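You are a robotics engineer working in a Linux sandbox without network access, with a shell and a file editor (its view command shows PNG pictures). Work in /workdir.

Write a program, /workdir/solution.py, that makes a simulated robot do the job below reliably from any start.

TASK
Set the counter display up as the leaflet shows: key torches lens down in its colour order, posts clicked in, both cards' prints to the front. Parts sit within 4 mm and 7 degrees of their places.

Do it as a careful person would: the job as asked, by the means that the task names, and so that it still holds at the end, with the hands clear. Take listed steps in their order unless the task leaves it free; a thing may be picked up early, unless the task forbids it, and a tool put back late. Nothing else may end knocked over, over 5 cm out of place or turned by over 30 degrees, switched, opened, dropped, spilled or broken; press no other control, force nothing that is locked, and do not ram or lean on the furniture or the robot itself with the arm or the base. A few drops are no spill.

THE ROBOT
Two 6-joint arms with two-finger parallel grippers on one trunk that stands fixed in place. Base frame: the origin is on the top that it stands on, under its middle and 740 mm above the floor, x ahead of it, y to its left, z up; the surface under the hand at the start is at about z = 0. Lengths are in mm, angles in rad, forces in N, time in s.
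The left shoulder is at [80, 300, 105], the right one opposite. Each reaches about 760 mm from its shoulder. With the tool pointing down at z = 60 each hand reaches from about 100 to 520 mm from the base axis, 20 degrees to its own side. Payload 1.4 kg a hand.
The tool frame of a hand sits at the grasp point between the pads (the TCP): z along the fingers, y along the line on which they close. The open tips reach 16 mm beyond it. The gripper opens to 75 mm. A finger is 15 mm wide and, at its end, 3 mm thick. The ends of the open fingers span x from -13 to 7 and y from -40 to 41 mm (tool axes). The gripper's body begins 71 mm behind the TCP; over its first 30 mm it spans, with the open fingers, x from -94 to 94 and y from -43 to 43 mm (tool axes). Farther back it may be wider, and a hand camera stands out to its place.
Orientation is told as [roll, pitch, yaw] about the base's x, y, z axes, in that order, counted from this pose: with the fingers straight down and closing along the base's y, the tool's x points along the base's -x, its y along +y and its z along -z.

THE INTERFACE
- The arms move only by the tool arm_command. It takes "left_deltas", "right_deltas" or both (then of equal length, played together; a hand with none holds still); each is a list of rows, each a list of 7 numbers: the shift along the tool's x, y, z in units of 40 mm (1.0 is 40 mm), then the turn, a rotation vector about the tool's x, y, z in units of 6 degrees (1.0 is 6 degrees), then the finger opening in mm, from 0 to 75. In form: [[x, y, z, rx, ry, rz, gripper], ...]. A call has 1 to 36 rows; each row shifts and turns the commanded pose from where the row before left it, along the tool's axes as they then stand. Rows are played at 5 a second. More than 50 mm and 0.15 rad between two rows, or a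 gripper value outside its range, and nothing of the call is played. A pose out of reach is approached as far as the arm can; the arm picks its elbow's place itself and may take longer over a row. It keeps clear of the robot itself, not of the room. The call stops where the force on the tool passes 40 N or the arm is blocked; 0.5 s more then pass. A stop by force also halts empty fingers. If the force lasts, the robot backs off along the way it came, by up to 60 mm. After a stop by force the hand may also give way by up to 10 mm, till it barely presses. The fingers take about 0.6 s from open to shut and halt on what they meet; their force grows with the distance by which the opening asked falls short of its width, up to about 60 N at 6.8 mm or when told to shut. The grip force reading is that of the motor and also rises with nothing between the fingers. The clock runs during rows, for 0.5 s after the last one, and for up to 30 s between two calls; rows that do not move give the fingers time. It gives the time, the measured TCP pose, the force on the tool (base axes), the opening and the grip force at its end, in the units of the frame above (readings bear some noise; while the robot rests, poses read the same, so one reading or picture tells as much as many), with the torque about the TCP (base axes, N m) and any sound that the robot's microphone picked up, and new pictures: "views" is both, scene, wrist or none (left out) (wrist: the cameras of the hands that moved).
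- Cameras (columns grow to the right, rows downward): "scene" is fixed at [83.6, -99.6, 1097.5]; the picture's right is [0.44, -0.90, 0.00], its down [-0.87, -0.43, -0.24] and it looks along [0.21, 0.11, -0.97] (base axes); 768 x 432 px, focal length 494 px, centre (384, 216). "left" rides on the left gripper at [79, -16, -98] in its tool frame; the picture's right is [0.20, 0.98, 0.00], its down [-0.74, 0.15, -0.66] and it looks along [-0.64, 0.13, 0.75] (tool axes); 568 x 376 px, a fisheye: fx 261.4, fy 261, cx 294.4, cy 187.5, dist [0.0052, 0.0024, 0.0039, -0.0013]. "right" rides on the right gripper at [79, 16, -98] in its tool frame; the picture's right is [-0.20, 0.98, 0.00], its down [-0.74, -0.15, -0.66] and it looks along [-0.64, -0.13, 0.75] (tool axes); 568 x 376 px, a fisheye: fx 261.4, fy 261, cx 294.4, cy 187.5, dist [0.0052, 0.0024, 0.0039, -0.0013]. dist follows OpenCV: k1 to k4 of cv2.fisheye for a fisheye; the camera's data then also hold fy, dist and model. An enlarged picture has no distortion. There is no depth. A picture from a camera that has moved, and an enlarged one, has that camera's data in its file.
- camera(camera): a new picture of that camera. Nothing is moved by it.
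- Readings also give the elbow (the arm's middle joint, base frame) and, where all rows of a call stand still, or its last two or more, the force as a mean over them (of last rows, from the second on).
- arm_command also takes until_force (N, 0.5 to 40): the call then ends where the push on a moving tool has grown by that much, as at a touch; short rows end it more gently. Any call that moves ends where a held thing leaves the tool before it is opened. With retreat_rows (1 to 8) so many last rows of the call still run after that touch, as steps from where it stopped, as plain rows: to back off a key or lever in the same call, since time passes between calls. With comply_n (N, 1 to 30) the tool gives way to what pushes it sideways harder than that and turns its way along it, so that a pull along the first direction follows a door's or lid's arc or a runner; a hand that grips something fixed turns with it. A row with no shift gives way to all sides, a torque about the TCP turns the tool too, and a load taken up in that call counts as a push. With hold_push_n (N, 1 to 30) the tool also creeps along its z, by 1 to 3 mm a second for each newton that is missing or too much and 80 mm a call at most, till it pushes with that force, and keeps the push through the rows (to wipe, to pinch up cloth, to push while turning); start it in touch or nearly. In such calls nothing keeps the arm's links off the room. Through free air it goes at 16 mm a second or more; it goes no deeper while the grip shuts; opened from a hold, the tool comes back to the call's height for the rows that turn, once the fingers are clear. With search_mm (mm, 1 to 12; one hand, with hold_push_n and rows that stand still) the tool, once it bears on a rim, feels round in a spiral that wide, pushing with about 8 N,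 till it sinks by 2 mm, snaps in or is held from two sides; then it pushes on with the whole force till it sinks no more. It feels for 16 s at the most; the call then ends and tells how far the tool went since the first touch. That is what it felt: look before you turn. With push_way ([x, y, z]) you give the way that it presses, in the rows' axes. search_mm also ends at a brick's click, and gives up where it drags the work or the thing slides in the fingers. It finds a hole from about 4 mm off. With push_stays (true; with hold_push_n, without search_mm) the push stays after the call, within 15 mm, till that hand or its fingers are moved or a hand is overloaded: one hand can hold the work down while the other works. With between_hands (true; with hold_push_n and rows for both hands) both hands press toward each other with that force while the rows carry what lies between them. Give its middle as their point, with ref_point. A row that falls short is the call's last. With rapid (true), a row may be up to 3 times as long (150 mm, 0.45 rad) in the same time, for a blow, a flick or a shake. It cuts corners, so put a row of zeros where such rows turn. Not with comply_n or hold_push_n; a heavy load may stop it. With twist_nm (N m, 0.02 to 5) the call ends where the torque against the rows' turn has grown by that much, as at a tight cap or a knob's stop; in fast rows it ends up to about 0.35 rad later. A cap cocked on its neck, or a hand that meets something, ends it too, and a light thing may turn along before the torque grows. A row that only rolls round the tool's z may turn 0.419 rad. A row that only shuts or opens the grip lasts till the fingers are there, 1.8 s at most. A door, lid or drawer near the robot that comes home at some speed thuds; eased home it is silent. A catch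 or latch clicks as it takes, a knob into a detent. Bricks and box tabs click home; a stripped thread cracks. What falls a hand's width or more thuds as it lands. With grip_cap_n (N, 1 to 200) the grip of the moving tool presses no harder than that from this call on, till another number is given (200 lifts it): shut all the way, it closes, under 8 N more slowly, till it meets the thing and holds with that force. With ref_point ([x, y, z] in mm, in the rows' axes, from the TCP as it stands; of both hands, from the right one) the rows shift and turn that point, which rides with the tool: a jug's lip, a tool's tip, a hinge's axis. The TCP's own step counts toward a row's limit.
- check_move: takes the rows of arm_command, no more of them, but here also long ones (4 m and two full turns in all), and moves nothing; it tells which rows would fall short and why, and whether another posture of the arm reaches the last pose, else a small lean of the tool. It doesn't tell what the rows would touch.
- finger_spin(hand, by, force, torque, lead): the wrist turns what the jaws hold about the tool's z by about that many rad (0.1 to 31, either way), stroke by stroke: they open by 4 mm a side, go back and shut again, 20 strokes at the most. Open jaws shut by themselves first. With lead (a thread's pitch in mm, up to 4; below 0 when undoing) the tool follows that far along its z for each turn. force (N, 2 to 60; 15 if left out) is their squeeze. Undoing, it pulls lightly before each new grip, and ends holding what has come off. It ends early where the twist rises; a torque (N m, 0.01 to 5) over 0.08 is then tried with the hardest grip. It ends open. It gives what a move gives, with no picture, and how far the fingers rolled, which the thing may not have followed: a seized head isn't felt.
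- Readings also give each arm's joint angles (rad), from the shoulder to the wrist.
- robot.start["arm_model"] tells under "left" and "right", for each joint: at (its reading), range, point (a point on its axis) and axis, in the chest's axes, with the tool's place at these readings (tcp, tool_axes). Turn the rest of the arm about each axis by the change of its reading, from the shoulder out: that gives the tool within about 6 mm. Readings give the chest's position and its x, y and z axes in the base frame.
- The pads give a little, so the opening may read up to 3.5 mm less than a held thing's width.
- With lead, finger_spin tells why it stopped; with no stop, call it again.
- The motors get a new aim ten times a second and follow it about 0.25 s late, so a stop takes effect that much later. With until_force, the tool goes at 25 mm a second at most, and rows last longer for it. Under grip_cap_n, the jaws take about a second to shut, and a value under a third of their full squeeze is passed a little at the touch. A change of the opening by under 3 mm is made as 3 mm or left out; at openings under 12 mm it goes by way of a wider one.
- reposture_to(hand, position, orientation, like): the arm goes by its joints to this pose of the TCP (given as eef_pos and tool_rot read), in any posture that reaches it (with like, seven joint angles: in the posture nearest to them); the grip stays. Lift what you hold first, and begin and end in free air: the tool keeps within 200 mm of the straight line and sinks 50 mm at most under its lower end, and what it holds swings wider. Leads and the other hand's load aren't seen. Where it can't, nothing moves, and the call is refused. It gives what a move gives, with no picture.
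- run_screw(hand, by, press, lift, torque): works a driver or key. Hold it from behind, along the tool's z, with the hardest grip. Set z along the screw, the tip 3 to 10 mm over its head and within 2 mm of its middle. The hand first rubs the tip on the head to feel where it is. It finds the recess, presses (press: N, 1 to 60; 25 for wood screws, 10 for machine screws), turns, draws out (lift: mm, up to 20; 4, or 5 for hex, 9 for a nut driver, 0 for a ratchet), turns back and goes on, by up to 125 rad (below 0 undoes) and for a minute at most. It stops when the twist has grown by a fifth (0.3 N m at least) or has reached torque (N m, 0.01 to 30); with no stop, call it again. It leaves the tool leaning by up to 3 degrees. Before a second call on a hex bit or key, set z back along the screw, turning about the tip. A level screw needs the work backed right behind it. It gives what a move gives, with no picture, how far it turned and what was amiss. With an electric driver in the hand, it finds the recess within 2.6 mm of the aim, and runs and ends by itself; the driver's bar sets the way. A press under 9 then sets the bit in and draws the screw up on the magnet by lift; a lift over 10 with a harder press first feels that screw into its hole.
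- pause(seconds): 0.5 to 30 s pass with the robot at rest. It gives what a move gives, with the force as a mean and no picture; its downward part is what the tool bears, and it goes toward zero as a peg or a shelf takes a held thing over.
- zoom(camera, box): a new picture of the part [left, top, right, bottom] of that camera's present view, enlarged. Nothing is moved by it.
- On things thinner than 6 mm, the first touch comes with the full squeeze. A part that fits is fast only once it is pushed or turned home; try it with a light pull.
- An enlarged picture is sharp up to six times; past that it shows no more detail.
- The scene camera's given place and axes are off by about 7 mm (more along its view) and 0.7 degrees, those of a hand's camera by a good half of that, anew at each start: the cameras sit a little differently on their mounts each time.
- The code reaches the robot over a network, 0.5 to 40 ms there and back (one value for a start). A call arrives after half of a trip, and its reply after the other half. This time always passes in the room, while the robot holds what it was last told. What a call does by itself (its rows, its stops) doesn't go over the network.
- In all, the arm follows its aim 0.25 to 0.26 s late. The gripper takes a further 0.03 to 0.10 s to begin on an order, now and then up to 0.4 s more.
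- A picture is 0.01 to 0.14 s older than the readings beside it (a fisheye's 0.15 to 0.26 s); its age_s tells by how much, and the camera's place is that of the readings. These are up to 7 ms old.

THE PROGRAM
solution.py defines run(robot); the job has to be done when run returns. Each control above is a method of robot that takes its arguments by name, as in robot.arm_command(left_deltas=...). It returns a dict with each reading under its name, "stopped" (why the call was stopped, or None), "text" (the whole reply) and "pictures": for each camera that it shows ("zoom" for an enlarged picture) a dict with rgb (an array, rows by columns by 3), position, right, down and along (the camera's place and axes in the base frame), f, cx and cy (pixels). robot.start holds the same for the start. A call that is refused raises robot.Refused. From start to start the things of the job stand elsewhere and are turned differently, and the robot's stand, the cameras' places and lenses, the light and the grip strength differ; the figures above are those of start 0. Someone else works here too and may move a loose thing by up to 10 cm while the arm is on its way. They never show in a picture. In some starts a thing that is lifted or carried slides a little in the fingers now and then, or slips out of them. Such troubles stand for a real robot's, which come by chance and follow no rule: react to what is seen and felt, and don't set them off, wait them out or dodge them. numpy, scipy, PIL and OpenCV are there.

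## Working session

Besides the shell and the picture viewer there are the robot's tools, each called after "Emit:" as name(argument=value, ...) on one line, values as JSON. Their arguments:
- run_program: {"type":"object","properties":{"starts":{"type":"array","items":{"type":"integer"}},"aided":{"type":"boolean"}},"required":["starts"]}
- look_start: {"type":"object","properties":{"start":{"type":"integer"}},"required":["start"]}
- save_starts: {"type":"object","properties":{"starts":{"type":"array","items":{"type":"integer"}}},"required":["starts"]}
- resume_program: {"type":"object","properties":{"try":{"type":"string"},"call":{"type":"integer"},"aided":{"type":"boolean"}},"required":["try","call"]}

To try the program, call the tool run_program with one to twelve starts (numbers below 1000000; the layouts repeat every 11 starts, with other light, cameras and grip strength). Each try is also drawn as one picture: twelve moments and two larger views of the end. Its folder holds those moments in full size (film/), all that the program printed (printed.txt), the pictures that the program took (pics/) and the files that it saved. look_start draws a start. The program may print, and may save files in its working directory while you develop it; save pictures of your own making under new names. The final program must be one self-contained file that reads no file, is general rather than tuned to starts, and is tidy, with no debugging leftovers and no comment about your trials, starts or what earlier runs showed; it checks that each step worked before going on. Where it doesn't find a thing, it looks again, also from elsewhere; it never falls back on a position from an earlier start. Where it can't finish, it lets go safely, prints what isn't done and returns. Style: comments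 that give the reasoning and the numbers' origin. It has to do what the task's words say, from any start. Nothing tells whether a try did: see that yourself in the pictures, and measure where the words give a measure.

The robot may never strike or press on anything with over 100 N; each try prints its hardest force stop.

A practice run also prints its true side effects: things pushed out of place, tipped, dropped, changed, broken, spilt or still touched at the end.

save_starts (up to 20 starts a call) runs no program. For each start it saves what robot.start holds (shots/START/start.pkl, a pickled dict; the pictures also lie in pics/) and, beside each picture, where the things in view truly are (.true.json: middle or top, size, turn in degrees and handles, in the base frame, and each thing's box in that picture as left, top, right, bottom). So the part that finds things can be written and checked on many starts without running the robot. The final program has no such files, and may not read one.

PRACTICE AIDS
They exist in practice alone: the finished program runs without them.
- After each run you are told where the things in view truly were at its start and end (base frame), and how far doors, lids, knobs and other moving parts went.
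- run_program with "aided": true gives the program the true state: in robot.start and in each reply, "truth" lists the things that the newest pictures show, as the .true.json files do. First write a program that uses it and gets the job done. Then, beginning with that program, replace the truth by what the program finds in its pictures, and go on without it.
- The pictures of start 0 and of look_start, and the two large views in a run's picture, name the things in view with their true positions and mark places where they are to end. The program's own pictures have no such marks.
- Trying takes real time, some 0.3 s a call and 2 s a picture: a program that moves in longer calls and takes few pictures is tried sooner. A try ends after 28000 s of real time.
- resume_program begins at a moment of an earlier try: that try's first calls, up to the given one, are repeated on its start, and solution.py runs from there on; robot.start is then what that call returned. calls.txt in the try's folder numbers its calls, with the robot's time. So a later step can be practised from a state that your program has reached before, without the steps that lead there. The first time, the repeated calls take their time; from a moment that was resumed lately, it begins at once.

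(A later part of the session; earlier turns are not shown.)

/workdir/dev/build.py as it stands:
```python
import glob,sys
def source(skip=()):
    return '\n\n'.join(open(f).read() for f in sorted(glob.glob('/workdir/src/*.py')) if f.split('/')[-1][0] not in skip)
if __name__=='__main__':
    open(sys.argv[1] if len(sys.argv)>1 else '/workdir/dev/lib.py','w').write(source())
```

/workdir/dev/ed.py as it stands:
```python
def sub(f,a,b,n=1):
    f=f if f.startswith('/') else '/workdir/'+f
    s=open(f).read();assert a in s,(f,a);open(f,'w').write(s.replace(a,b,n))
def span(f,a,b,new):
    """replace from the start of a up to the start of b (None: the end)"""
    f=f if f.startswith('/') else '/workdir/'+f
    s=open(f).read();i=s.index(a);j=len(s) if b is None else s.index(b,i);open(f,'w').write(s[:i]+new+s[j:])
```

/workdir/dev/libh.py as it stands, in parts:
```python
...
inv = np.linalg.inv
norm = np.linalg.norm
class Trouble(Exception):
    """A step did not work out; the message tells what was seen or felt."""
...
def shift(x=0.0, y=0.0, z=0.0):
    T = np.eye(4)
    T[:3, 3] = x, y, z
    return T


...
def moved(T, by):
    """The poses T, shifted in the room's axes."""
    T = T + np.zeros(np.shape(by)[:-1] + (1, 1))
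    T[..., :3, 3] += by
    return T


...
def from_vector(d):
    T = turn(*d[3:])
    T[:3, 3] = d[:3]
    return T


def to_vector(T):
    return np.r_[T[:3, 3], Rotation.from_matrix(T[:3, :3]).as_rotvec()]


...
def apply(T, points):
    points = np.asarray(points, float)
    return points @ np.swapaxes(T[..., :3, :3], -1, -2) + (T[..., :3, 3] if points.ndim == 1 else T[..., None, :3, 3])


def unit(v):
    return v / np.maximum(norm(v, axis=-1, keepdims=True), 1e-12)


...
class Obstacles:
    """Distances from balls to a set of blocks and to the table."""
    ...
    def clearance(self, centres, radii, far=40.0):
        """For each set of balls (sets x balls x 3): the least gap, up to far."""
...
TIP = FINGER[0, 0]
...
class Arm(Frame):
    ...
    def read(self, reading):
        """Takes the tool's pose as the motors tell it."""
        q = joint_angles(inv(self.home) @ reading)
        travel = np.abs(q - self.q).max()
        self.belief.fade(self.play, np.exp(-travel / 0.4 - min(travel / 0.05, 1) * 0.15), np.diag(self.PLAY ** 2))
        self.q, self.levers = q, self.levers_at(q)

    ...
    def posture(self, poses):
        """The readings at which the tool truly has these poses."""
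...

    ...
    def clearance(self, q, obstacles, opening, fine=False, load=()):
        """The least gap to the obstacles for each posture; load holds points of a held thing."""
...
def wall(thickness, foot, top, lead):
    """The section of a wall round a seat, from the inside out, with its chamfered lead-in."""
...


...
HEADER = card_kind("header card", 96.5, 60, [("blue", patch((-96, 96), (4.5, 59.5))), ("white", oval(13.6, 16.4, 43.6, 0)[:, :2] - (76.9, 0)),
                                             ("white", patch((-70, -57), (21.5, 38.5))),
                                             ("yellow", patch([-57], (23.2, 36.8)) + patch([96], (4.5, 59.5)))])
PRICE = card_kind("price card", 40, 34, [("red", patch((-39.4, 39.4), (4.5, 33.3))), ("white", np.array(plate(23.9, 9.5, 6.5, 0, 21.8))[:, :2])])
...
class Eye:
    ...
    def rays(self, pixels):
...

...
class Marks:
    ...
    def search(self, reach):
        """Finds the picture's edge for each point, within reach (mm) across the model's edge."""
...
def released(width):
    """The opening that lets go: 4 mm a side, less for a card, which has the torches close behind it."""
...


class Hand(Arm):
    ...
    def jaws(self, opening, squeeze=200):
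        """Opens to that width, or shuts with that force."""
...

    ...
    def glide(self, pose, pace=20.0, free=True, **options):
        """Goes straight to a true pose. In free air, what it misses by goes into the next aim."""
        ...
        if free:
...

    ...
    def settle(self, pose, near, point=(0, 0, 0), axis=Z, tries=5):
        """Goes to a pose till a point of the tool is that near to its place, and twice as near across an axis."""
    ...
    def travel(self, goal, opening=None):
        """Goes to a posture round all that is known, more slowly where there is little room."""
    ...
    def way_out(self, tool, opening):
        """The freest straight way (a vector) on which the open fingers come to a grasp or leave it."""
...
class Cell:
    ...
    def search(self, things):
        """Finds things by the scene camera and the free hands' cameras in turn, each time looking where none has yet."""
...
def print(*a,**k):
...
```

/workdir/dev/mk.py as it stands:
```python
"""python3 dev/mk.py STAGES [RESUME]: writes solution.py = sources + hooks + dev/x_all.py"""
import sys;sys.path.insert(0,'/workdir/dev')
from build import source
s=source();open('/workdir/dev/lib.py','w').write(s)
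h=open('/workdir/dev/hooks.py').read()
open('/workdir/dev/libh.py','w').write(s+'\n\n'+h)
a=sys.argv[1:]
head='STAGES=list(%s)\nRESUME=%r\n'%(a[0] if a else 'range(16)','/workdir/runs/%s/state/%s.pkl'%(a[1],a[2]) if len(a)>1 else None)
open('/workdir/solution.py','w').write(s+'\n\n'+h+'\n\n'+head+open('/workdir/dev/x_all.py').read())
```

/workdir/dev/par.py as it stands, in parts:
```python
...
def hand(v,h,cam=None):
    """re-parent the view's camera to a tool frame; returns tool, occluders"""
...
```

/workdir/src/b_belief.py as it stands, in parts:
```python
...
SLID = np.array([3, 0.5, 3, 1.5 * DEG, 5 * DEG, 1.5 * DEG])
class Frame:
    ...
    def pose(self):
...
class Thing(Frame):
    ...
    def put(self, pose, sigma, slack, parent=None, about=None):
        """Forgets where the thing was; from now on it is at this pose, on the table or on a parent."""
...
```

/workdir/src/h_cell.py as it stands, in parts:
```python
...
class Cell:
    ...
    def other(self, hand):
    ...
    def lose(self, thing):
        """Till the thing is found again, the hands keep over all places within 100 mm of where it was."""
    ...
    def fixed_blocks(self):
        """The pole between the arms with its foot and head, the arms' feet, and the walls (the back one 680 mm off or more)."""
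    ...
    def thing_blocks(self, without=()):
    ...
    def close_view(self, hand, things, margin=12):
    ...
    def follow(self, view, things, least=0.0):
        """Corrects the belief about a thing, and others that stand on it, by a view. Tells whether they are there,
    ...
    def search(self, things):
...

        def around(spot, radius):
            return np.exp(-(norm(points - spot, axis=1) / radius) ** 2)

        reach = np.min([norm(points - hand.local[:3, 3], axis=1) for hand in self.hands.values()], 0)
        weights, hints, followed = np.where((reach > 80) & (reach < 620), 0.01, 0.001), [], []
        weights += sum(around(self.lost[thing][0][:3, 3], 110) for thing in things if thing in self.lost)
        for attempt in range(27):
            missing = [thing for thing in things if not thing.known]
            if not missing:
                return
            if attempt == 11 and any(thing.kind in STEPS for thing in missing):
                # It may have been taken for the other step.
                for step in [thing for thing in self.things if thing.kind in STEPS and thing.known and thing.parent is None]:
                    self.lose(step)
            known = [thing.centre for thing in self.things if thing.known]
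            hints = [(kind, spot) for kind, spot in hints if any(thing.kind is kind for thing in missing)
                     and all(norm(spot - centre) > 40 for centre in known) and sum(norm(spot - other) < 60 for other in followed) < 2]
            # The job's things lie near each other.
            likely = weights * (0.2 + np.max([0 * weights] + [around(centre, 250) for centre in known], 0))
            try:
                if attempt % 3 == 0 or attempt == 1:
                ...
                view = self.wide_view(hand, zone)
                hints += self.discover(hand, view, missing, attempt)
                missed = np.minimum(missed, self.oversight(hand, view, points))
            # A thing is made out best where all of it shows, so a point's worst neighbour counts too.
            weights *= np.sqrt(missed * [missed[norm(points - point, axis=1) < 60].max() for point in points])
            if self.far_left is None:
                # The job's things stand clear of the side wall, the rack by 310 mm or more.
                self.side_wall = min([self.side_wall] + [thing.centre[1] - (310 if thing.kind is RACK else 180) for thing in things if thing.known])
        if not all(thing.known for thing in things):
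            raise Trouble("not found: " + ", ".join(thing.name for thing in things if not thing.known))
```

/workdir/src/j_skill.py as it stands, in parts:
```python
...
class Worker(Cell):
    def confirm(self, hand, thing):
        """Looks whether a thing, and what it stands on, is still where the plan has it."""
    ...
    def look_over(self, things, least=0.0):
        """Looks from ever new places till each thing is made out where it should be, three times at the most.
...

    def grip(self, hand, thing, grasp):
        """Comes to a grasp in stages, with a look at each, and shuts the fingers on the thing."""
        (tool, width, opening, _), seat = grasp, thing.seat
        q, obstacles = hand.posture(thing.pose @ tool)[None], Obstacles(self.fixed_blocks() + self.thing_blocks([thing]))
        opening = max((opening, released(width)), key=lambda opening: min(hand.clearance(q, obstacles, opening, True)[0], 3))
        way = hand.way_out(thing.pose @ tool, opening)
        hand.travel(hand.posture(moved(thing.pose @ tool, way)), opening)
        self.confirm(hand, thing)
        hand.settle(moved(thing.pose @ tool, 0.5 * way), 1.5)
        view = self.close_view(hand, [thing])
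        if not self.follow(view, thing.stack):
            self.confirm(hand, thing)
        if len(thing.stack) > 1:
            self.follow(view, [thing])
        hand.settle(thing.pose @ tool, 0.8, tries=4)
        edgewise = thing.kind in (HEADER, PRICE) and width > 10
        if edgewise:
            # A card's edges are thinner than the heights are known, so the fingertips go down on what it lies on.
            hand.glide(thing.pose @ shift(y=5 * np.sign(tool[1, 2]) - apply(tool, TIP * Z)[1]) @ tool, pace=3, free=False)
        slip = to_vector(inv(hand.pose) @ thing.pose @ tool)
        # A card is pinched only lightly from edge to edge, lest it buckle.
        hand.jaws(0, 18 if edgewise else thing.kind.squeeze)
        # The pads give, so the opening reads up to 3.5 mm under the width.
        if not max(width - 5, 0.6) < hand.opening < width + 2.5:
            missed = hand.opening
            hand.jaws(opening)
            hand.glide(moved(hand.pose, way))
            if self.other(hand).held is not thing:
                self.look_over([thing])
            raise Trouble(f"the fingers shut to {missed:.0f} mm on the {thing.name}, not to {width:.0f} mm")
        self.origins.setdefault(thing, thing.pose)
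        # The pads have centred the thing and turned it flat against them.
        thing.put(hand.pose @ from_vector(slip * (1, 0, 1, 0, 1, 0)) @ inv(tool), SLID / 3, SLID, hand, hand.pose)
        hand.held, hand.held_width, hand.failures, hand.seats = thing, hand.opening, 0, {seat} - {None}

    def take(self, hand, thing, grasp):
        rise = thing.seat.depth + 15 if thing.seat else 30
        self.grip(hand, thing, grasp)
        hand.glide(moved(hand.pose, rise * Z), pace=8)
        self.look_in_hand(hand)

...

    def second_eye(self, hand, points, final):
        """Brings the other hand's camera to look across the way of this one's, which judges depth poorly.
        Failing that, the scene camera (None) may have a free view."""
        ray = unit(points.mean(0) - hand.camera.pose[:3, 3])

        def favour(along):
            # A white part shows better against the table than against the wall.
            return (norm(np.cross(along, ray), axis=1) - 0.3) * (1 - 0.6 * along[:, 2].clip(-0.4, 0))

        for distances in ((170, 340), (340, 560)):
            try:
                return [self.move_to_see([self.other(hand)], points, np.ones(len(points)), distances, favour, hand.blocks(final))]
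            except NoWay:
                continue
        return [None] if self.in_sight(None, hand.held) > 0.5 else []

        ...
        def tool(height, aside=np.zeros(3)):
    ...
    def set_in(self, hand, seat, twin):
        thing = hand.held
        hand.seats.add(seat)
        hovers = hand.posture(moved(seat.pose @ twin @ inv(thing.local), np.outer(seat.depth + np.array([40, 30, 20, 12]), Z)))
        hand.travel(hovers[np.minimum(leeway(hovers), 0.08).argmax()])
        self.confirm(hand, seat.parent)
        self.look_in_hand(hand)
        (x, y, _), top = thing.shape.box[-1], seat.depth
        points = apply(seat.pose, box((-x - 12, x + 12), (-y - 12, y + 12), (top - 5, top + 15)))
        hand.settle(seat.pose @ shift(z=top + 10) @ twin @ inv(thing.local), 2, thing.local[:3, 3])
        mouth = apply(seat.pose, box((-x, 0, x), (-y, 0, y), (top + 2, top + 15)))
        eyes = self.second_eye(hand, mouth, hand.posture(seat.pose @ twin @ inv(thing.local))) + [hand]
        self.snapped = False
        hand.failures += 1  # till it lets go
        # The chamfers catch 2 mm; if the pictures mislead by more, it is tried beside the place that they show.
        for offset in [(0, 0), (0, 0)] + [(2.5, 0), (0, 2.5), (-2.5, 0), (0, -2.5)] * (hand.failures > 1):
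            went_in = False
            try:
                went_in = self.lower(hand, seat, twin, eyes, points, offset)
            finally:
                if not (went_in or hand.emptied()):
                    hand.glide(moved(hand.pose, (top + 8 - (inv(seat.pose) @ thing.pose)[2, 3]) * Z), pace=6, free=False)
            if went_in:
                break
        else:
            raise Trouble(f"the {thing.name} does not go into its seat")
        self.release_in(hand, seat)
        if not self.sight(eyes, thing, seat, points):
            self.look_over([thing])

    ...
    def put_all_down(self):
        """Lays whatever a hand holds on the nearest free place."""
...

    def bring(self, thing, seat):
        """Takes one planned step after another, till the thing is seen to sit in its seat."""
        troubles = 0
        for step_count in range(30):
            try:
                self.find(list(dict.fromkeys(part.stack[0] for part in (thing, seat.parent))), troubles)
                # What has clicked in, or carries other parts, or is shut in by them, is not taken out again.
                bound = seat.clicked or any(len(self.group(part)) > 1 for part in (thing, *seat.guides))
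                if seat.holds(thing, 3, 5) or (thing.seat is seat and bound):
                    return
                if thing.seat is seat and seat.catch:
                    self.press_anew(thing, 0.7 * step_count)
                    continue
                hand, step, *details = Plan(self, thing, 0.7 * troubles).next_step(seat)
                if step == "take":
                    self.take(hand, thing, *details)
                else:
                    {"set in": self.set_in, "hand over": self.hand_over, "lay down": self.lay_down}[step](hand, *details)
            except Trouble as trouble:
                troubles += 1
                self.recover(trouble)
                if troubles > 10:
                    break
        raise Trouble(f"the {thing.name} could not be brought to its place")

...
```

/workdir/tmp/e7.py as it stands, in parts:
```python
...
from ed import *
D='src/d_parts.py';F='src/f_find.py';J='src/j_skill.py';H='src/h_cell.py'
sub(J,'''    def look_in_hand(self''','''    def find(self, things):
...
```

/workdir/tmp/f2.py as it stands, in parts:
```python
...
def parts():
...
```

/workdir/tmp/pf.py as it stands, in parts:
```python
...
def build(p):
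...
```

View /workdir/dev/v.png

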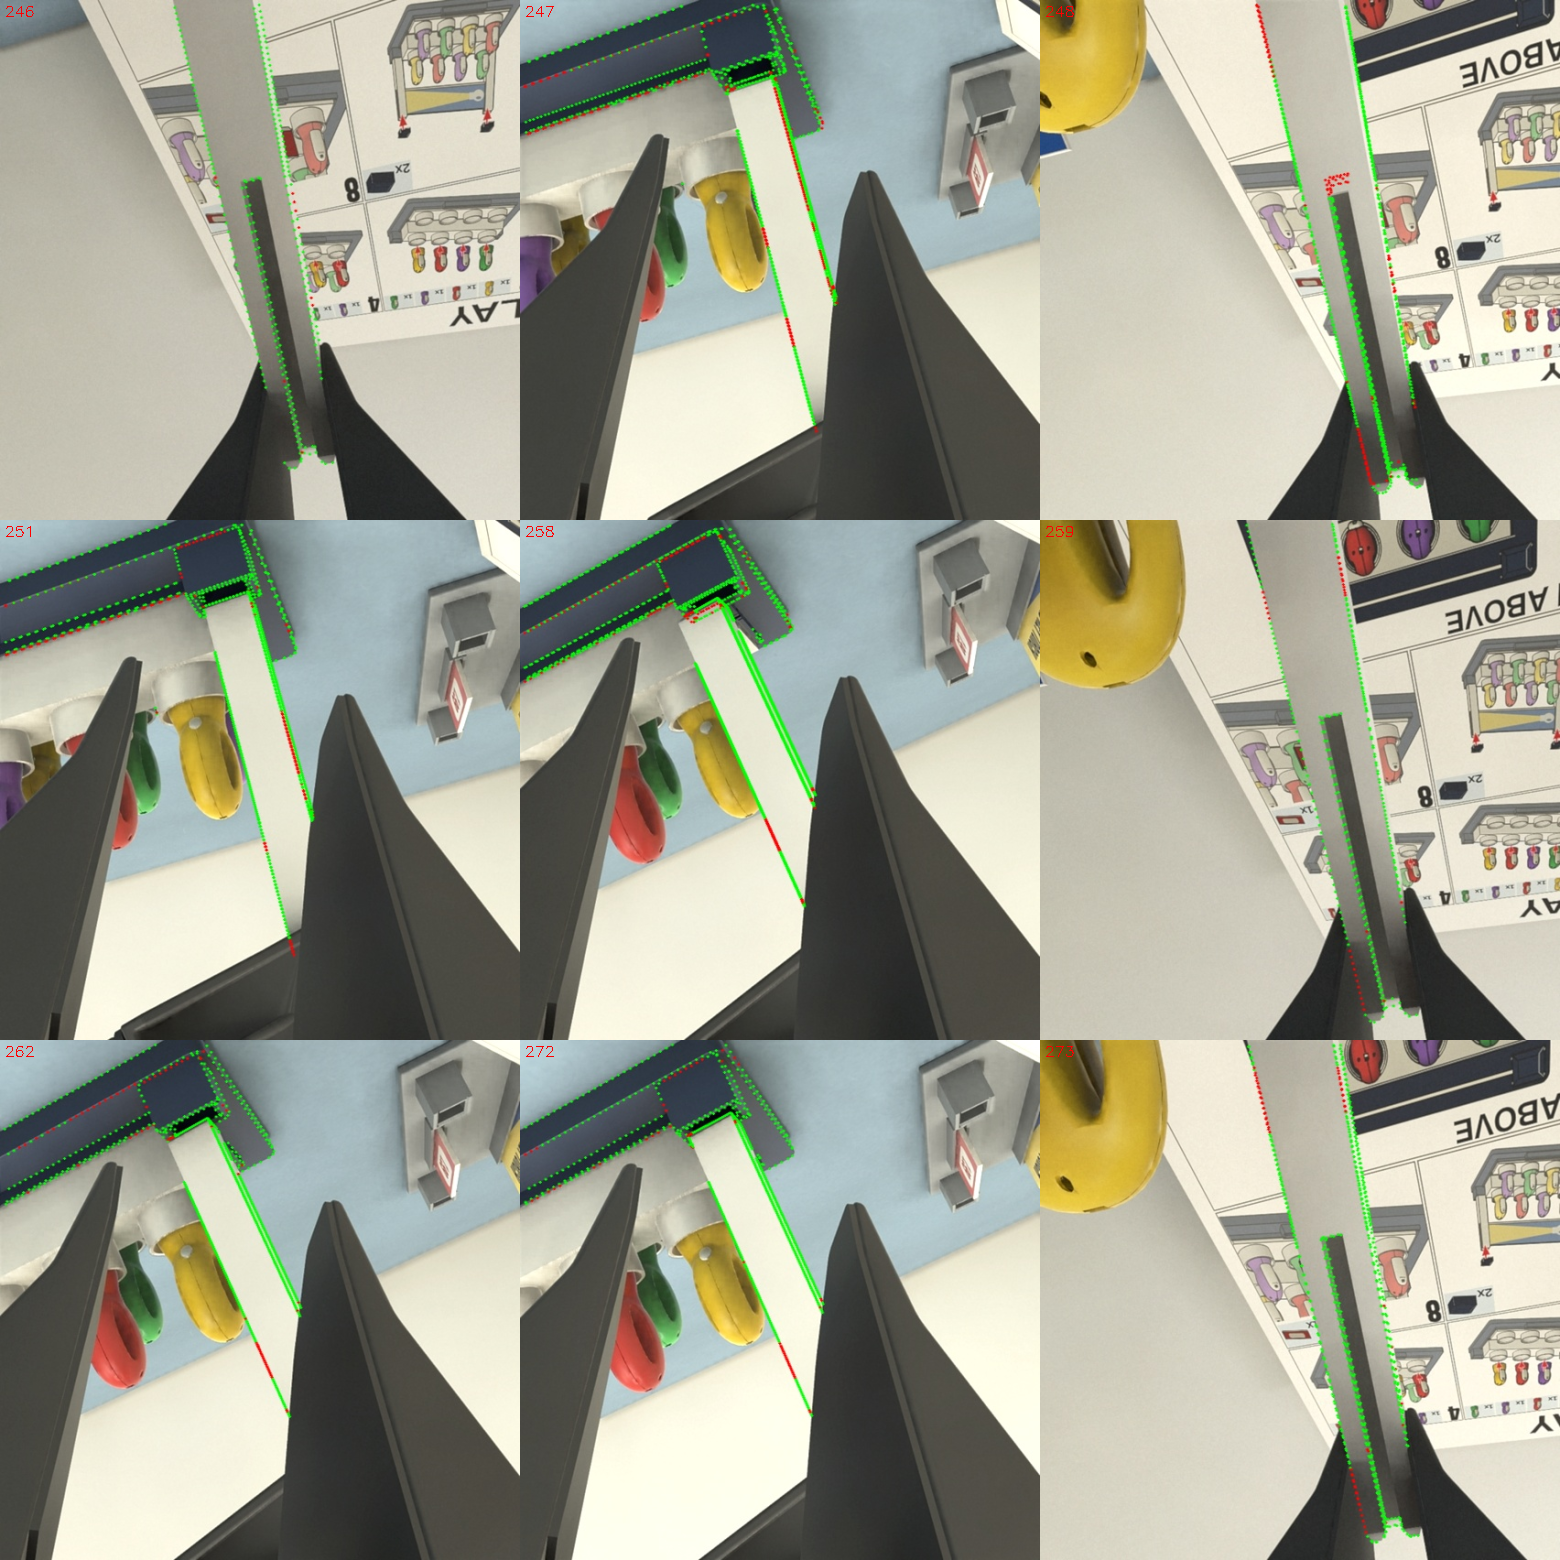

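```bash
cd /workdir; cat > tmp/lowstat.py <<'E'
import glob,re,collections,sys
S=collections.Counter()
for run in sys.argv[1:]:
  for f in sorted(glob.glob('runs/%s_*/log.txt'%run)):
    L=open(f).read().split('\n');part=None;n=0;blind=False;res=[]
    for l in L:
        m=re.search(r'PLAN (.*) (left|right) set in',l)
        if m: part=m[1].split()[-1] if 'card' not in m[1] else m[1];side=m[2];n=0
        if '> lower' in l: blind=False;n+=1
        if part and re.search(r'fit %s .* match 0.00 surprise 0 n 0'%side,l): blind=True
        m=re.search(r'< lower (True|False|TROUBLE)',l)
        if m:
            S[part,blind,min(n,2),m[1]]+=1
            if m[1]!='True': res.append((part,blind,n,m[1],l.split(']')[0]))
    if res: print(f.split('/')[1],[(r[0],int(r[1]),r[2],r[3][0],r[4].split()[0]) for r in res])
for k in sorted(S): print(k,S[k])
E
python3 tmp/lowstat.py 028 029 030 036
```

```text
029_start32 [('post', 1, 1, 'F', '[283')]
029_start33 [('torch', 0, 1, 'F', '[178'), ('torch', 0, 2, 'F', '[182'), ('torch', 0, 1, 'F', '[188'), ('torch', 0, 2, 'F', '[192'), ('torch', 0, 3, 'F', '[196'), ('torch', 0, 4, 'F', '[200'), ('torch', 0, 5, 'F', '[204'), ('torch', 0, 6, 'F', '[208')]
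029_start35 [('torch', 0, 1, 'F', '[215'), ('torch', 0, 2, 'F', '[219')]
030_start52 [('header card', 0, 1, 'F', '[262')]
036_start123 [('step', 0, 1, 'F', '[91'), ('post', 1, 1, 'F', '[252'), ('post', 1, 2, 'F', '[256'), ('post', 1, 1, 'F', '[261'), ('post', 1, 2, 'F', '[265'), ('post', 1, 3, 'F', '[269'), ('post', 1, 4, 'F', '[273'), ('post', 1, 5, 'F', '[277'), ('post', 1, 6, 'F', '[281')]
036_start128 [('torch', 0, 1, 'F', '[170')]
036_start130 [('price card', 0, 1, 'F', '[303')]
('cap', False, 1, 'True') 50
('header card', False, 1, 'False') 1
('header card', False, 1, 'True') 25
('header card', False, 2, 'True') 1
('post', False, 1, 'True') 41
('post', True, 1, 'False') 3
('post', True, 1, 'True') 14
('post', True, 2, 'False') 6
('post', True, 2, 'True') 1
('price card', False, 1, 'False') 1
('price card', False, 1, 'True') 24
('price card', False, 2, 'True') 1
('step', False, 1, 'False') 1
('step', False, 1, 'True') 61
('step', False, 2, 'True') 1
('torch', False, 1, 'False') 4
('torch', False, 1, 'True') 242
('torch', False, 2, 'False') 7
('torch', False, 2, 'True') 1
```

```bash
cd /workdir; cp -r src keep/src_w14a; cat dev/ed.py; cat src/f_find.py | sed -n 60,223p
```

```text
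def sub(f,a,b,n=1):
    f=f if f.startswith('/') else '/workdir/'+f
    s=open(f).read();assert a in s,(f,a);open(f,'w').write(s.replace(a,b,n))
def span(f,a,b,new):
    """replace from the start of a up to the start of b (None: the end)"""
    f=f if f.startswith('/') else '/workdir/'+f
    s=open(f).read();i=s.index(a);j=len(s) if b is None else s.index(b,i);open(f,'w').write(s[:i]+new+s[j:])
    others = [body for body in view.scene if body not in without]
    _, owner, _, shown = view.cast(pixels.reshape(-1, 2), others)
    owner, shown, seen = owner.reshape(pixels.shape[:2]), shown.reshape(pixels.shape[:2]), colours_at(view, pixels)
    plain = np.isin(owner, [k for k, body in enumerate(others) if fallen and isinstance(body, Thing) and body.kind in PLAIN])
    hidden = plain & (LIKENESS[shown, seen] > -0.5) | ndimage.binary_dilation(~plain & (owner >= 0)) | ~view.holds(pixels)
    return np.where(hidden, HIDDEN, seen)


def blobs(view, thing, colours, pixels):
    """Spots on the table where a patch of the thing's colours has about its size; of a fallen one less may show."""
    kind = thing.kind
    sizes = np.sort(np.ptp(kind.sketch.box, axis=0))
    height = apply(kind.rests[0], kind.sketch.centre)[2]
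    spots = []
    # White may run into the wall or the leaflet, so a print is also sought by itself.
    for signs in {tuple(kind.signs), tuple(name for name in kind.signs if name not in ("white", "grey"))} - {()}:
        mask = np.isin(colours, [NAMES.index(name) for name in signs])
        labels, count = ndimage.label(ndimage.binary_closing(ndimage.uniform_filter(mask * 1.0, 3) > 0.4, iterations=2))
        for k in range(1, count + 1):
            members = pixels[labels == k]
            spot = view.on_level(members.mean(0), height)
            depth = apply(inv(view.camera.pose), spot)[2]
            area = len(members) * ((pixels[0, 1, 0] - pixels[0, 0, 0]) * depth / view.f) ** 2
            if 0.12 - 0.06 * thing.fell < area / (sizes[1] * sizes[2]) < 3.5 and on_table_top(spot):
                spots.append((area, spot))
    return [spot for _, spot in sorted(spots, key=lambda s: -s[0])]


def resting_poses(view, group, spot):
    """Lays the group's rough shape over the colours round a spot, in every rest and turn.
    Returns (score, pose, oddness, whether it is a slant), the best first."""
    kind, to_first = group[0].kind, inv(group[0].pose)
    rests, oddness = kind.rests, kind.oddness
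    if group[0].fell:
        rests, oddness = rests + kind.slants, [0.0] * len(rests) + [0.05] * len(kind.slants)
    parts = [(thing.kind.sketch, to_first @ thing.pose) for thing in group]
    radius = norm(np.vstack([apply(T, shape.box) for shape, T in parts]) - kind.sketch.centre, axis=1).max()
    middle, signs = view.pixels(spot), [NAMES.index(name) for name in kind.signs]
    step = radius * view.f / apply(inv(view.camera.pose), spot)[2] / 18
    seen = new_colours(view, pixel_grid(middle - 31 * step, middle + 31 * step, step), group, group[0].fell)
    window = pixel_grid(middle - 21 * step, middle + 21 * step, step)
    found = {}

    def lay(k, yaw):
        centre = apply(rests[k], kind.sketch.centre)
        at = view.on_level(middle, centre[2])
        pose = on_table(*at[:2], yaw * DEG) @ shift(*-centre[:2]) @ rests[k]
        shown = view.cast(window.reshape(-1, 2), [Fixture(shape, pose @ T) for shape, T in parts])[3].reshape(window.shape[:2])
        if np.isin(shown, signs).sum() >= 10:
            # The thing's colours earn where they show, and its own colour costs just outside its outline.
            layers = [(LIKENESS[c][seen], shown == c) for c in np.unique(shown) if c]
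            layers.append((-0.7 * np.isin(seen, signs), ndimage.binary_dilation(shown > 0, iterations=2) & (shown == 0)))
            score = sum(cv2.matchTemplate(np.float32(worth), np.float32(where), cv2.TM_CCORR) for worth, where in layers)
            places = view.on_level(pixel_grid(middle - 10 * step, middle + 10 * step, step).reshape(-1, 2), centre[2])
            score = np.where(on_table_top(places), score.ravel() / ((shown > 0).sum() + 5), -1)
            found[k, yaw] = (score.max() - oddness[k], moved(pose, places[score.argmax()] - at), oddness[k], k >= len(kind.rests))

    for k in range(len(rests)):
        for yaw in np.arange(*(kind.yaws if k or len(kind.twins) == 1 else (0, 180)), 20):
            lay(k, yaw)
    # A long shape fits badly a few degrees off, so the best turns are tried more finely.
    for finer, count in ((10, 4), (5, 3)):
        for (k, yaw), by in itertools.product(sorted(found, key=lambda key: -found[key][0])[:count], (finer, -finer)):
            if (k, yaw + by) not in found:
                lay(k, yaw + by)
    return sorted([*found.values(), (-1.0, shift(*spot), 0.0, False)], key=lambda f: -f[0])


def colour_match(fit):
    """How well the colours agree where a fit has its things, from -1 to 1; less if most of them is hidden."""
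    view, group = fit.view, fit.things
    fit.belief.x = fit.x.copy()
    sketches = [Fixture(thing.kind.sketch, thing.pose) for thing in group]
    uv = view.pixels(np.vstack([apply(sketch.pose, sketch.shape.box) for sketch in sketches]))
    step = np.ptp(uv, axis=0).max() / 50
    pixels = pixel_grid(uv.min(0) - 4 * step, uv.max(0) + 4 * step, step)
    shown = view.cast(pixels.reshape(-1, 2), sketches)[3].reshape(pixels.shape[:2])
    others = [body for body in view.scene if body not in group]
    foremost = view.cast(pixels.reshape(-1, 2), sketches + others)[1].reshape(shown.shape)
    seen = np.where(ndimage.binary_dilation(foremost >= len(group)) | ~view.holds(pixels), HIDDEN, colours_at(view, pixels))
    fit.belief.x = fit.start.copy()
    spilt = np.isin(seen, [NAMES.index(name) for name in group[0].kind.signs]) & ndimage.binary_dilation(shown > 0, iterations=3)
    spilt &= ~ndimage.binary_dilation(shown > 0)
    inside = (shown > 0) & (seen != HIDDEN)
    return (LIKENESS[shown, seen][inside].sum() - 0.7 * spilt.sum()) / max(inside.sum(), 0.7 * (shown > 0).sum(), 1)


def propped(view, kind, pose, slope):
    """Where a thing that seems to lie on the table in this pose would lie on the known things there: as low as it
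    can get by tipping up to that slope."""
    centre, rise, (low, high) = apply(pose, kind.shape.centre), 0.0, kind.shape.box[[0, -1]]
    arms = apply(pose, box(*[np.linspace(a, b, 2 + int((b - a) / 7)) for a, b in zip(low, high)])) - centre
    above = Eye(Fixture(None, shift(*centre[:2], 5000) @ turn(x=np.pi)), 5000, 0)
    for _ in range(2):
        at = view.on_level(view.pixels(centre), centre[2] + rise)
        tops = 5000 - above.cast(above.pixels(at + 0.9 * arms), [body for body in view.scene if isinstance(body, Thing)])[0]
        # Nothing stays on top of a post.
        needed = np.where(tops < 110, np.maximum(tops, 0), 0) - np.maximum(centre[2] + arms[:, 2], 0)
        rise, along_x, along_y = linprog((1, 0, 0), -np.c_[np.ones(len(arms)), arms[:, :2]], -needed, bounds=[(0, None)] + 2 * [(-slope, slope)]).x
    return shift(*view.on_level(view.pixels(centre), centre[2] + rise)) @ turn(np.arctan(along_y), -np.arctan(along_x)) @ shift(*-centre) @ pose


def suppose(thing, pose, askew):
    """Lets the belief hold that a thing lies somewhere about this pose."""
    slack = ASKEW if askew else spread(8, 6, 1, 3) if thing.kind is LEAFLET else NUDGED
    thing.put(pose, spread(100, 10, 15, 30) if askew else spread(100, 0.02, 0.02, 30), slack)


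def trials_at(view, group, spot):
    """Fits a group in its likeliest few poses round a spot: (rank, edges met, colours met, errors, pose, askew, group)."""
    thing, belief, trials, tried = group[0], group[0].belief, [], []
    poses = resting_poses(view, group, spot)
    for score, flat, oddness, slant in poses:
        alike = [apart(flat @ twin, other)[1] < 28 * DEG for other in tried for twin in thing.kind.twins]
        if score < max(0.1 - 0.07 * thing.fell, poses[0][0] - 0.2) or any(alike) or len(tried) == 4 + 2 * thing.fell:
            continue
        tried.append(flat)
        raised = propped(view, thing.kind, flat, 0 if slant else 0.4) if thing.fell else flat
        for askew, pose in [(slant, flat), (True, raised)][:1 + (apart(flat, raised)[0] > 1)]:
            # The edges are sought close to where the colours are, but that tells nothing yet of the camera's place.
            suppose(thing, pose, askew)
            near, across = np.zeros_like(belief.P), 2.5 + np.ptp(thing.kind.sketch.box) / 70
            ray = unit(thing.centre - view.camera.pose[:3, 3])
            about = from_axes(unit(np.cross(ray, view.camera.pose[:3, 0])), ray, thing.centre) if askew else None
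            near[thing.part, thing.part] = thing.covariance(spread(across, 10, 7, 5) if askew else spread(across, 5, 1.5, 5), about)
            fit = Fit(view, group, belief.P.copy())
            worth = fit.refine(Fit(view, group, near).seek(3).x, (2.5, 1.5, 0.8)) - oddness / 2 - 0.05 * askew
            colours = colour_match(fit)
            trials.append((worth + 0.3 * colours + 0.5 * score, worth, colours, fit.x, pose, askew, group))
    thing.found = False
    return trials


def recognise(view, groups, spot, least):
    """Settles in a close view whether one of the groups lies near the spot. The belief takes it if the share of its
    edges met and half that of its colours come to the least. Tells whether the spot is still in doubt."""
    trials = [trial for group in groups for trial in trials_at(view, group, spot)]
    _, edges, colours, *best = max(trials, key=lambda trial: trial[0], default=(0, 0, 0))
    # In a clear view the right thing meets 0.65 of its edges or more, a drawing up to 0.55. A gloss may take its colours.
    if edges > 0.62 and colours > (0.1 if edges > 0.8 else 0.3) and edges + colours / 2 > least:
        x, pose, askew, group = best
        suppose(group[0], pose, askew)
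        fit = Fit(view, group, group[0].belief.P)
        fit.refine(x, (0.8,))
        fit.accept(LEAFLET_TRUST if group[0].kind is LEAFLET else 1)
        return False
    return edges > 0.55 and colours > 0.15


def colour_order(view, leaflet):
    """The torches' colours in the leaflet's panel, back row first and from the left; None if it can't be read."""
    belief, P = leaflet.belief, leaflet.belief.P.copy()
    leaflet.doubt(P, 1)
    fit = Fit(view, [leaflet], P).seek()
    if fit.match < 0.5:
        return None
    ring = np.array([level(a) for a in range(0, 360, 20)])[:, (0, 2, 1)] @ LEAFLET_LEAN[:3, :3].T
    points = LEAFLET_DISCS[:, None] + np.vstack([2.5 * ring, 4.5 * ring])
    belief.x = fit.x
    seen = colours_at(view, view.pixels(apply(leaflet.pose, points)))
    fit.accept(LEAFLET_TRUST)
    shares = np.array([(seen == NAMES.index(name)).mean(1) for name in TORCH_COLOURS])
    order = [TORCH_COLOURS[k] for k in shares.argmax(0)]
    return order if shares.max(0).min() > 0.25 and sorted(order) == sorted(2 * TORCH_COLOURS) else None
```

```bash
cd /workdir; cat > tmp/e1.py <<'E'
import sys;sys.path.insert(0,'dev')
from ed import *
J='src/j_skill.py'
span(J,'    def grip(self','    def take(self','''    def grip(self, hand, thing, grasp):
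        """Comes to a grasp in stages, with a look at each, and shuts the fingers on the thing."""
        (tool, width, opening, _), seat = grasp, thing.seat
        q, obstacles = hand.posture(thing.pose @ tool)[None], Obstacles(self.fixed_blocks() + self.thing_blocks([thing]))
        opening = max((opening, released(width)), key=lambda opening: min(hand.clearance(q, obstacles, opening, True)[0], 3))
        way = hand.way_out(thing.pose @ tool, opening)
        hand.travel(hand.posture(moved(thing.pose @ tool, way)), opening)
        self.confirm(hand, thing)
        hand.settle(moved(thing.pose @ tool, 0.5 * way), 1.5)
        view = self.close_view(hand, [thing])
        if not self.follow(view, thing.stack):
            self.confirm(hand, thing)
        if len(thing.stack) > 1:
            self.follow(view, [thing])
        edgewise = thing.kind in (HEADER, PRICE) and width > 10
        try:
            hand.settle(thing.pose @ tool, 0.8, tries=4)
            if edgewise:
                # A card's edges are thinner than the heights are known, so the fingertips go down on what it lies on.
                hand.glide(thing.pose @ shift(y=5 * np.sign(tool[1, 2]) - apply(tool, TIP * Z)[1]) @ tool, pace=3, free=False)
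            slip = to_vector(inv(hand.pose) @ thing.pose @ tool)
            # A card is pinched only lightly from edge to edge, lest it buckle.
            hand.jaws(0, 18 if edgewise else thing.kind.squeeze)
            # The pads give, so the opening reads up to 3.5 mm under the width.
            if not max(width - 5, 0.6) < hand.opening < width + 2.5:
                raise Trouble(f"the fingers shut to {hand.opening:.0f} mm on the {thing.name}, not to {width:.0f} mm")
        except Trouble:
            # Fingers that stayed round the thing would take it along unawares.
            hand.jaws(opening)
            hand.glide(moved(hand.pose, way))
            if self.other(hand).held is not thing:
                self.look_over([thing])
            raise
        self.origins.setdefault(thing, thing.pose)
        # The pads have centred the thing and turned it flat against them.
        thing.put(hand.pose @ from_vector(slip * (1, 0, 1, 0, 1, 0)) @ inv(tool), SLID / 3, SLID, hand, hand.pose)
        hand.held, hand.held_width, hand.failures, hand.seats = thing, hand.opening, 0, {seat} - {None}

''')
span(J,'    def second_eye(self','        for distances in','''    def second_eye(self, hand, points, final, rays):
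        """Brings the other hand's camera to look across these rays of sight, along which depth is judged poorly.
        Failing that, the scene camera (None) may have a free view."""

        def favour(along):
            # A white part shows better against the table than against the wall.
            across = np.min([norm(np.cross(along, ray), axis=1) for ray in rays], 0)
            return (across - 0.3) * (1 - 0.6 * along[:, 2].clip(-0.4, 0))

''')
span(J,'        eyes = self.second_eye(hand, mouth','            went_in = False','''        rays, self.snapped = [unit(mouth.mean(0) - hand.camera.pose[:3, 3])], False
        hand.failures += 1  # till it lets go
        # The chamfers catch 2 mm. A miss is first looked at from elsewhere, then tried beside the place shown.
        for offset in [(0, 0), (0, 0)] + [(2.5, 0), (0, 2.5), (-2.5, 0), (0, -2.5)] * (hand.failures > 1):
            if not any(offset):
                eyes = self.second_eye(hand, mouth, hand.posture(seat.pose @ twin @ inv(thing.local)), rays) + [hand]
                rays.append(unit(mouth.mean(0) - self.other(hand).camera.pose[:3, 3]))
''')
sub(J,'''    def bring(self, thing, seat):''','''    def start_afresh(self, thing):
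        """A part that keeps failing may not lie in the hand as it is believed to: it is laid down and made out anew."""
        with contextlib.suppress(Trouble):
            self.put_all_down()
            thing.fell = True
            self.lose(thing)

    def bring(self, thing, seat):''')
sub(J,'for step_count in range(30):','for step_count in range(40):')
sub(J,'''                if troubles > 10:
                    break
''','''                if troubles == 15:
                    break
                # A card is hard to get off the table again.
                if troubles % 5 == 0 and isinstance(thing.parent, Hand) and thing.kind not in (HEADER, PRICE):
                    self.start_afresh(thing)
''')
sub('src/h_cell.py','''        if not all(thing.known for thing in things):
            raise Trouble("not found: " + ", ".join(thing.name for thing in things if not thing.known))''','''        missing = [thing for thing in things if not thing.known]
        for thing in missing:
            # What was known once and can't be found as it lay may have been knocked over.
            thing.fell = thing in self.lost
        if missing:
            raise Trouble("not found: " + ", ".join(thing.name for thing in missing))''')
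E
python3 tmp/e1.py; grep -n "fell" src/b_belief.py; sed -n '/def set_in/,/def release_in/p' src/j_skill.py; sed -n 55,105p src/b_belief.py
```

```text
77:        self.found, self.slack, self.seat, self.fell = False, np.eye(6), None, False
    def set_in(self, hand, seat, twin):
        thing = hand.held
        hand.seats.add(seat)
        hovers = hand.posture(moved(seat.pose @ twin @ inv(thing.local), np.outer(seat.depth + np.array([40, 30, 20, 12]), Z)))
        hand.travel(hovers[np.minimum(leeway(hovers), 0.08).argmax()])
        self.confirm(hand, seat.parent)
        self.look_in_hand(hand)
        (x, y, _), top = thing.shape.box[-1], seat.depth
        points = apply(seat.pose, box((-x - 12, x + 12), (-y - 12, y + 12), (top - 5, top + 15)))
        hand.settle(seat.pose @ shift(z=top + 10) @ twin @ inv(thing.local), 2, thing.local[:3, 3])
        mouth = apply(seat.pose, box((-x, 0, x), (-y, 0, y), (top + 2, top + 15)))
        rays, self.snapped = [unit(mouth.mean(0) - hand.camera.pose[:3, 3])], False
        hand.failures += 1  # till it lets go
        # The chamfers catch 2 mm. A miss is first looked at from elsewhere, then tried beside the place shown.
        for offset in [(0, 0), (0, 0)] + [(2.5, 0), (0, 2.5), (-2.5, 0), (0, -2.5)] * (hand.failures > 1):
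            if not any(offset):
                eyes = self.second_eye(hand, mouth, hand.posture(seat.pose @ twin @ inv(thing.local)), rays) + [hand]
                rays.append(unit(mouth.mean(0) - self.other(hand).camera.pose[:3, 3]))
            went_in = False
            try:
                went_in = self.lower(hand, seat, twin, eyes, points, offset)
            finally:
                if not (went_in or hand.emptied()):
                    hand.glide(moved(hand.pose, (top + 8 - (inv(seat.pose) @ thing.pose)[2, 3]) * Z), pace=6, free=False)
            if went_in:
                break
        else:
            raise Trouble(f"the {thing.name} does not go into its seat")
        self.release_in(hand, seat)
        if not self.sight(eyes, thing, seat, points):
            self.look_over([thing])

    def release_in(self, hand, seat):
        return self.local if self.parent is None else self.parent.pose @ self.local

    def twists(self):
        """How the pose moves with each of the belief's errors (6 x errors, in the room's axes)."""
        A = np.zeros((6, len(self.belief.x))) if self.parent is None else self.parent.twists()
        A[:, self.part] = twist_map(self.pose)
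        return A

    def rides_on(self, other):
        return self is other or (self.parent is not None and self.parent.rides_on(other))

    @property
    def known(self):
        return self.found and (self.parent is None or self.parent.known)


class Thing(Frame):
    """A loose part of some kind. Its slack is how far it may have gone unseen from where it is believed."""

    def __init__(self, belief, kind):
        super().__init__(belief, np.eye(4), np.ones(6))
        self.kind, self.shape, self.name = kind, kind.shape, kind.name
        self.found, self.slack, self.seat, self.fell = False, np.eye(6), None, False

    @property
    def centre(self):
        return apply(self.pose, self.shape.centre)

    def covariance(self, sigma, about=None):
        """Deviations along and about a frame (else the room's axes at the thing's middle), as a covariance."""
        B = twist_map(inv(self.pose) @ (shift(*self.centre) if about is None else about)) * sigma
        return B @ B.T

    def put(self, pose, sigma, slack, parent=None, about=None):
        """Forgets where the thing was; from now on it is at this pose, on the table or on a parent."""
        self.parent, self.home = parent, pose if parent is None else inv(parent.pose) @ pose
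        self.found, self.seat = True, None
        self.belief.fade(self.part, 0.0, np.zeros((6, 6)))
        self.belief.P[self.part, self.part] = self.covariance(sigma, about)
        self.slack = self.covariance(slack, about)

    def doubt(self, P, times):
        P[self.part, self.part] += times ** 2 * self.slack

    @property
    def stack(self):
        """The thing and all that it stands on, the lowest first."""
        return (self.parent.stack if isinstance(self.parent, Thing) else []) + [self]

    def blocks(self):
        return placed(self.pose, self.kind.blocks)
```

```bash
cd /workdir; cat > src/_head.py <<'E'
"""Sets up the counter display of key torches with two soft, loosely calibrated arms.

The seats leave about 2 mm of play, while the arms and cameras are off by 5 to 15 mm. So the program keeps one
joint belief about the errors of the arms, the cameras and every part, and corrects it by fitting the parts' known
shapes to the edges in enlarged pictures. What counts in the end is always a picture that shows a part and its seat
together.

The job: find all things, read the colour order off the leaflet, bring the base to where an arm reaches all its
seats, and fill the seats in the leaflet's order. For each part the next step (take, hand over, lay down, set in) is
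planned anew from where the part is now believed to be, so the same code also mends a slip or a part that was moved.
Lengths are in mm, angles in rad, forces in N.
"""
E
python3 - <<'E'
import sys;sys.path.insert(0,'/workdir/dev')
from ed import *
sub('dev/build.py',"""    return '\\n\\n'.join(open(f).read() for f in sorted(glob.glob('/workdir/src/*.py')) if f.split('/')[-1][0] not in skip)""",
"""    parts=[open(f).read() for f in sorted(glob.glob('/workdir/src/*.py')) if f.split('/')[-1][0] not in skip]
    return parts[0]+'\\n\\n'.join(parts[1:])""")
E
python3 dev/mk.py; echo "LIMIT=4200" >> solution.py; python3 -c "import runpy;runpy.run_path('solution.py')"; head -16 solution.py; rm -rf runs/00*/snap runs/01*/snap runs/00*/pics runs/01*/pics runs/02[0-7]*/pics; df -h . | tail -1
```

```text
"""Sets up the counter display of key torches with two soft, loosely calibrated arms.

The seats leave about 2 mm of play, while the arms and cameras are off by 5 to 15 mm. So the program keeps one
joint belief about the errors of the arms, the cameras and every part, and corrects it by fitting the parts' known
shapes to the edges in enlarged pictures. What counts in the end is always a picture that shows a part and its seat
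together.

The job: find all things, read the colour order off the leaflet, bring the base to where an arm reaches all its
seats, and fill the seats in the leaflet's order. For each part the next step (take, hand over, lay down, set in) is
planned anew from where the part is now believed to be, so the same code also mends a slip or a part that was moved.
Lengths are in mm, angles in rad, forces in N.
"""
import contextlib
import itertools
import time

/dev/vda        252G   32G   50G  40% /
```

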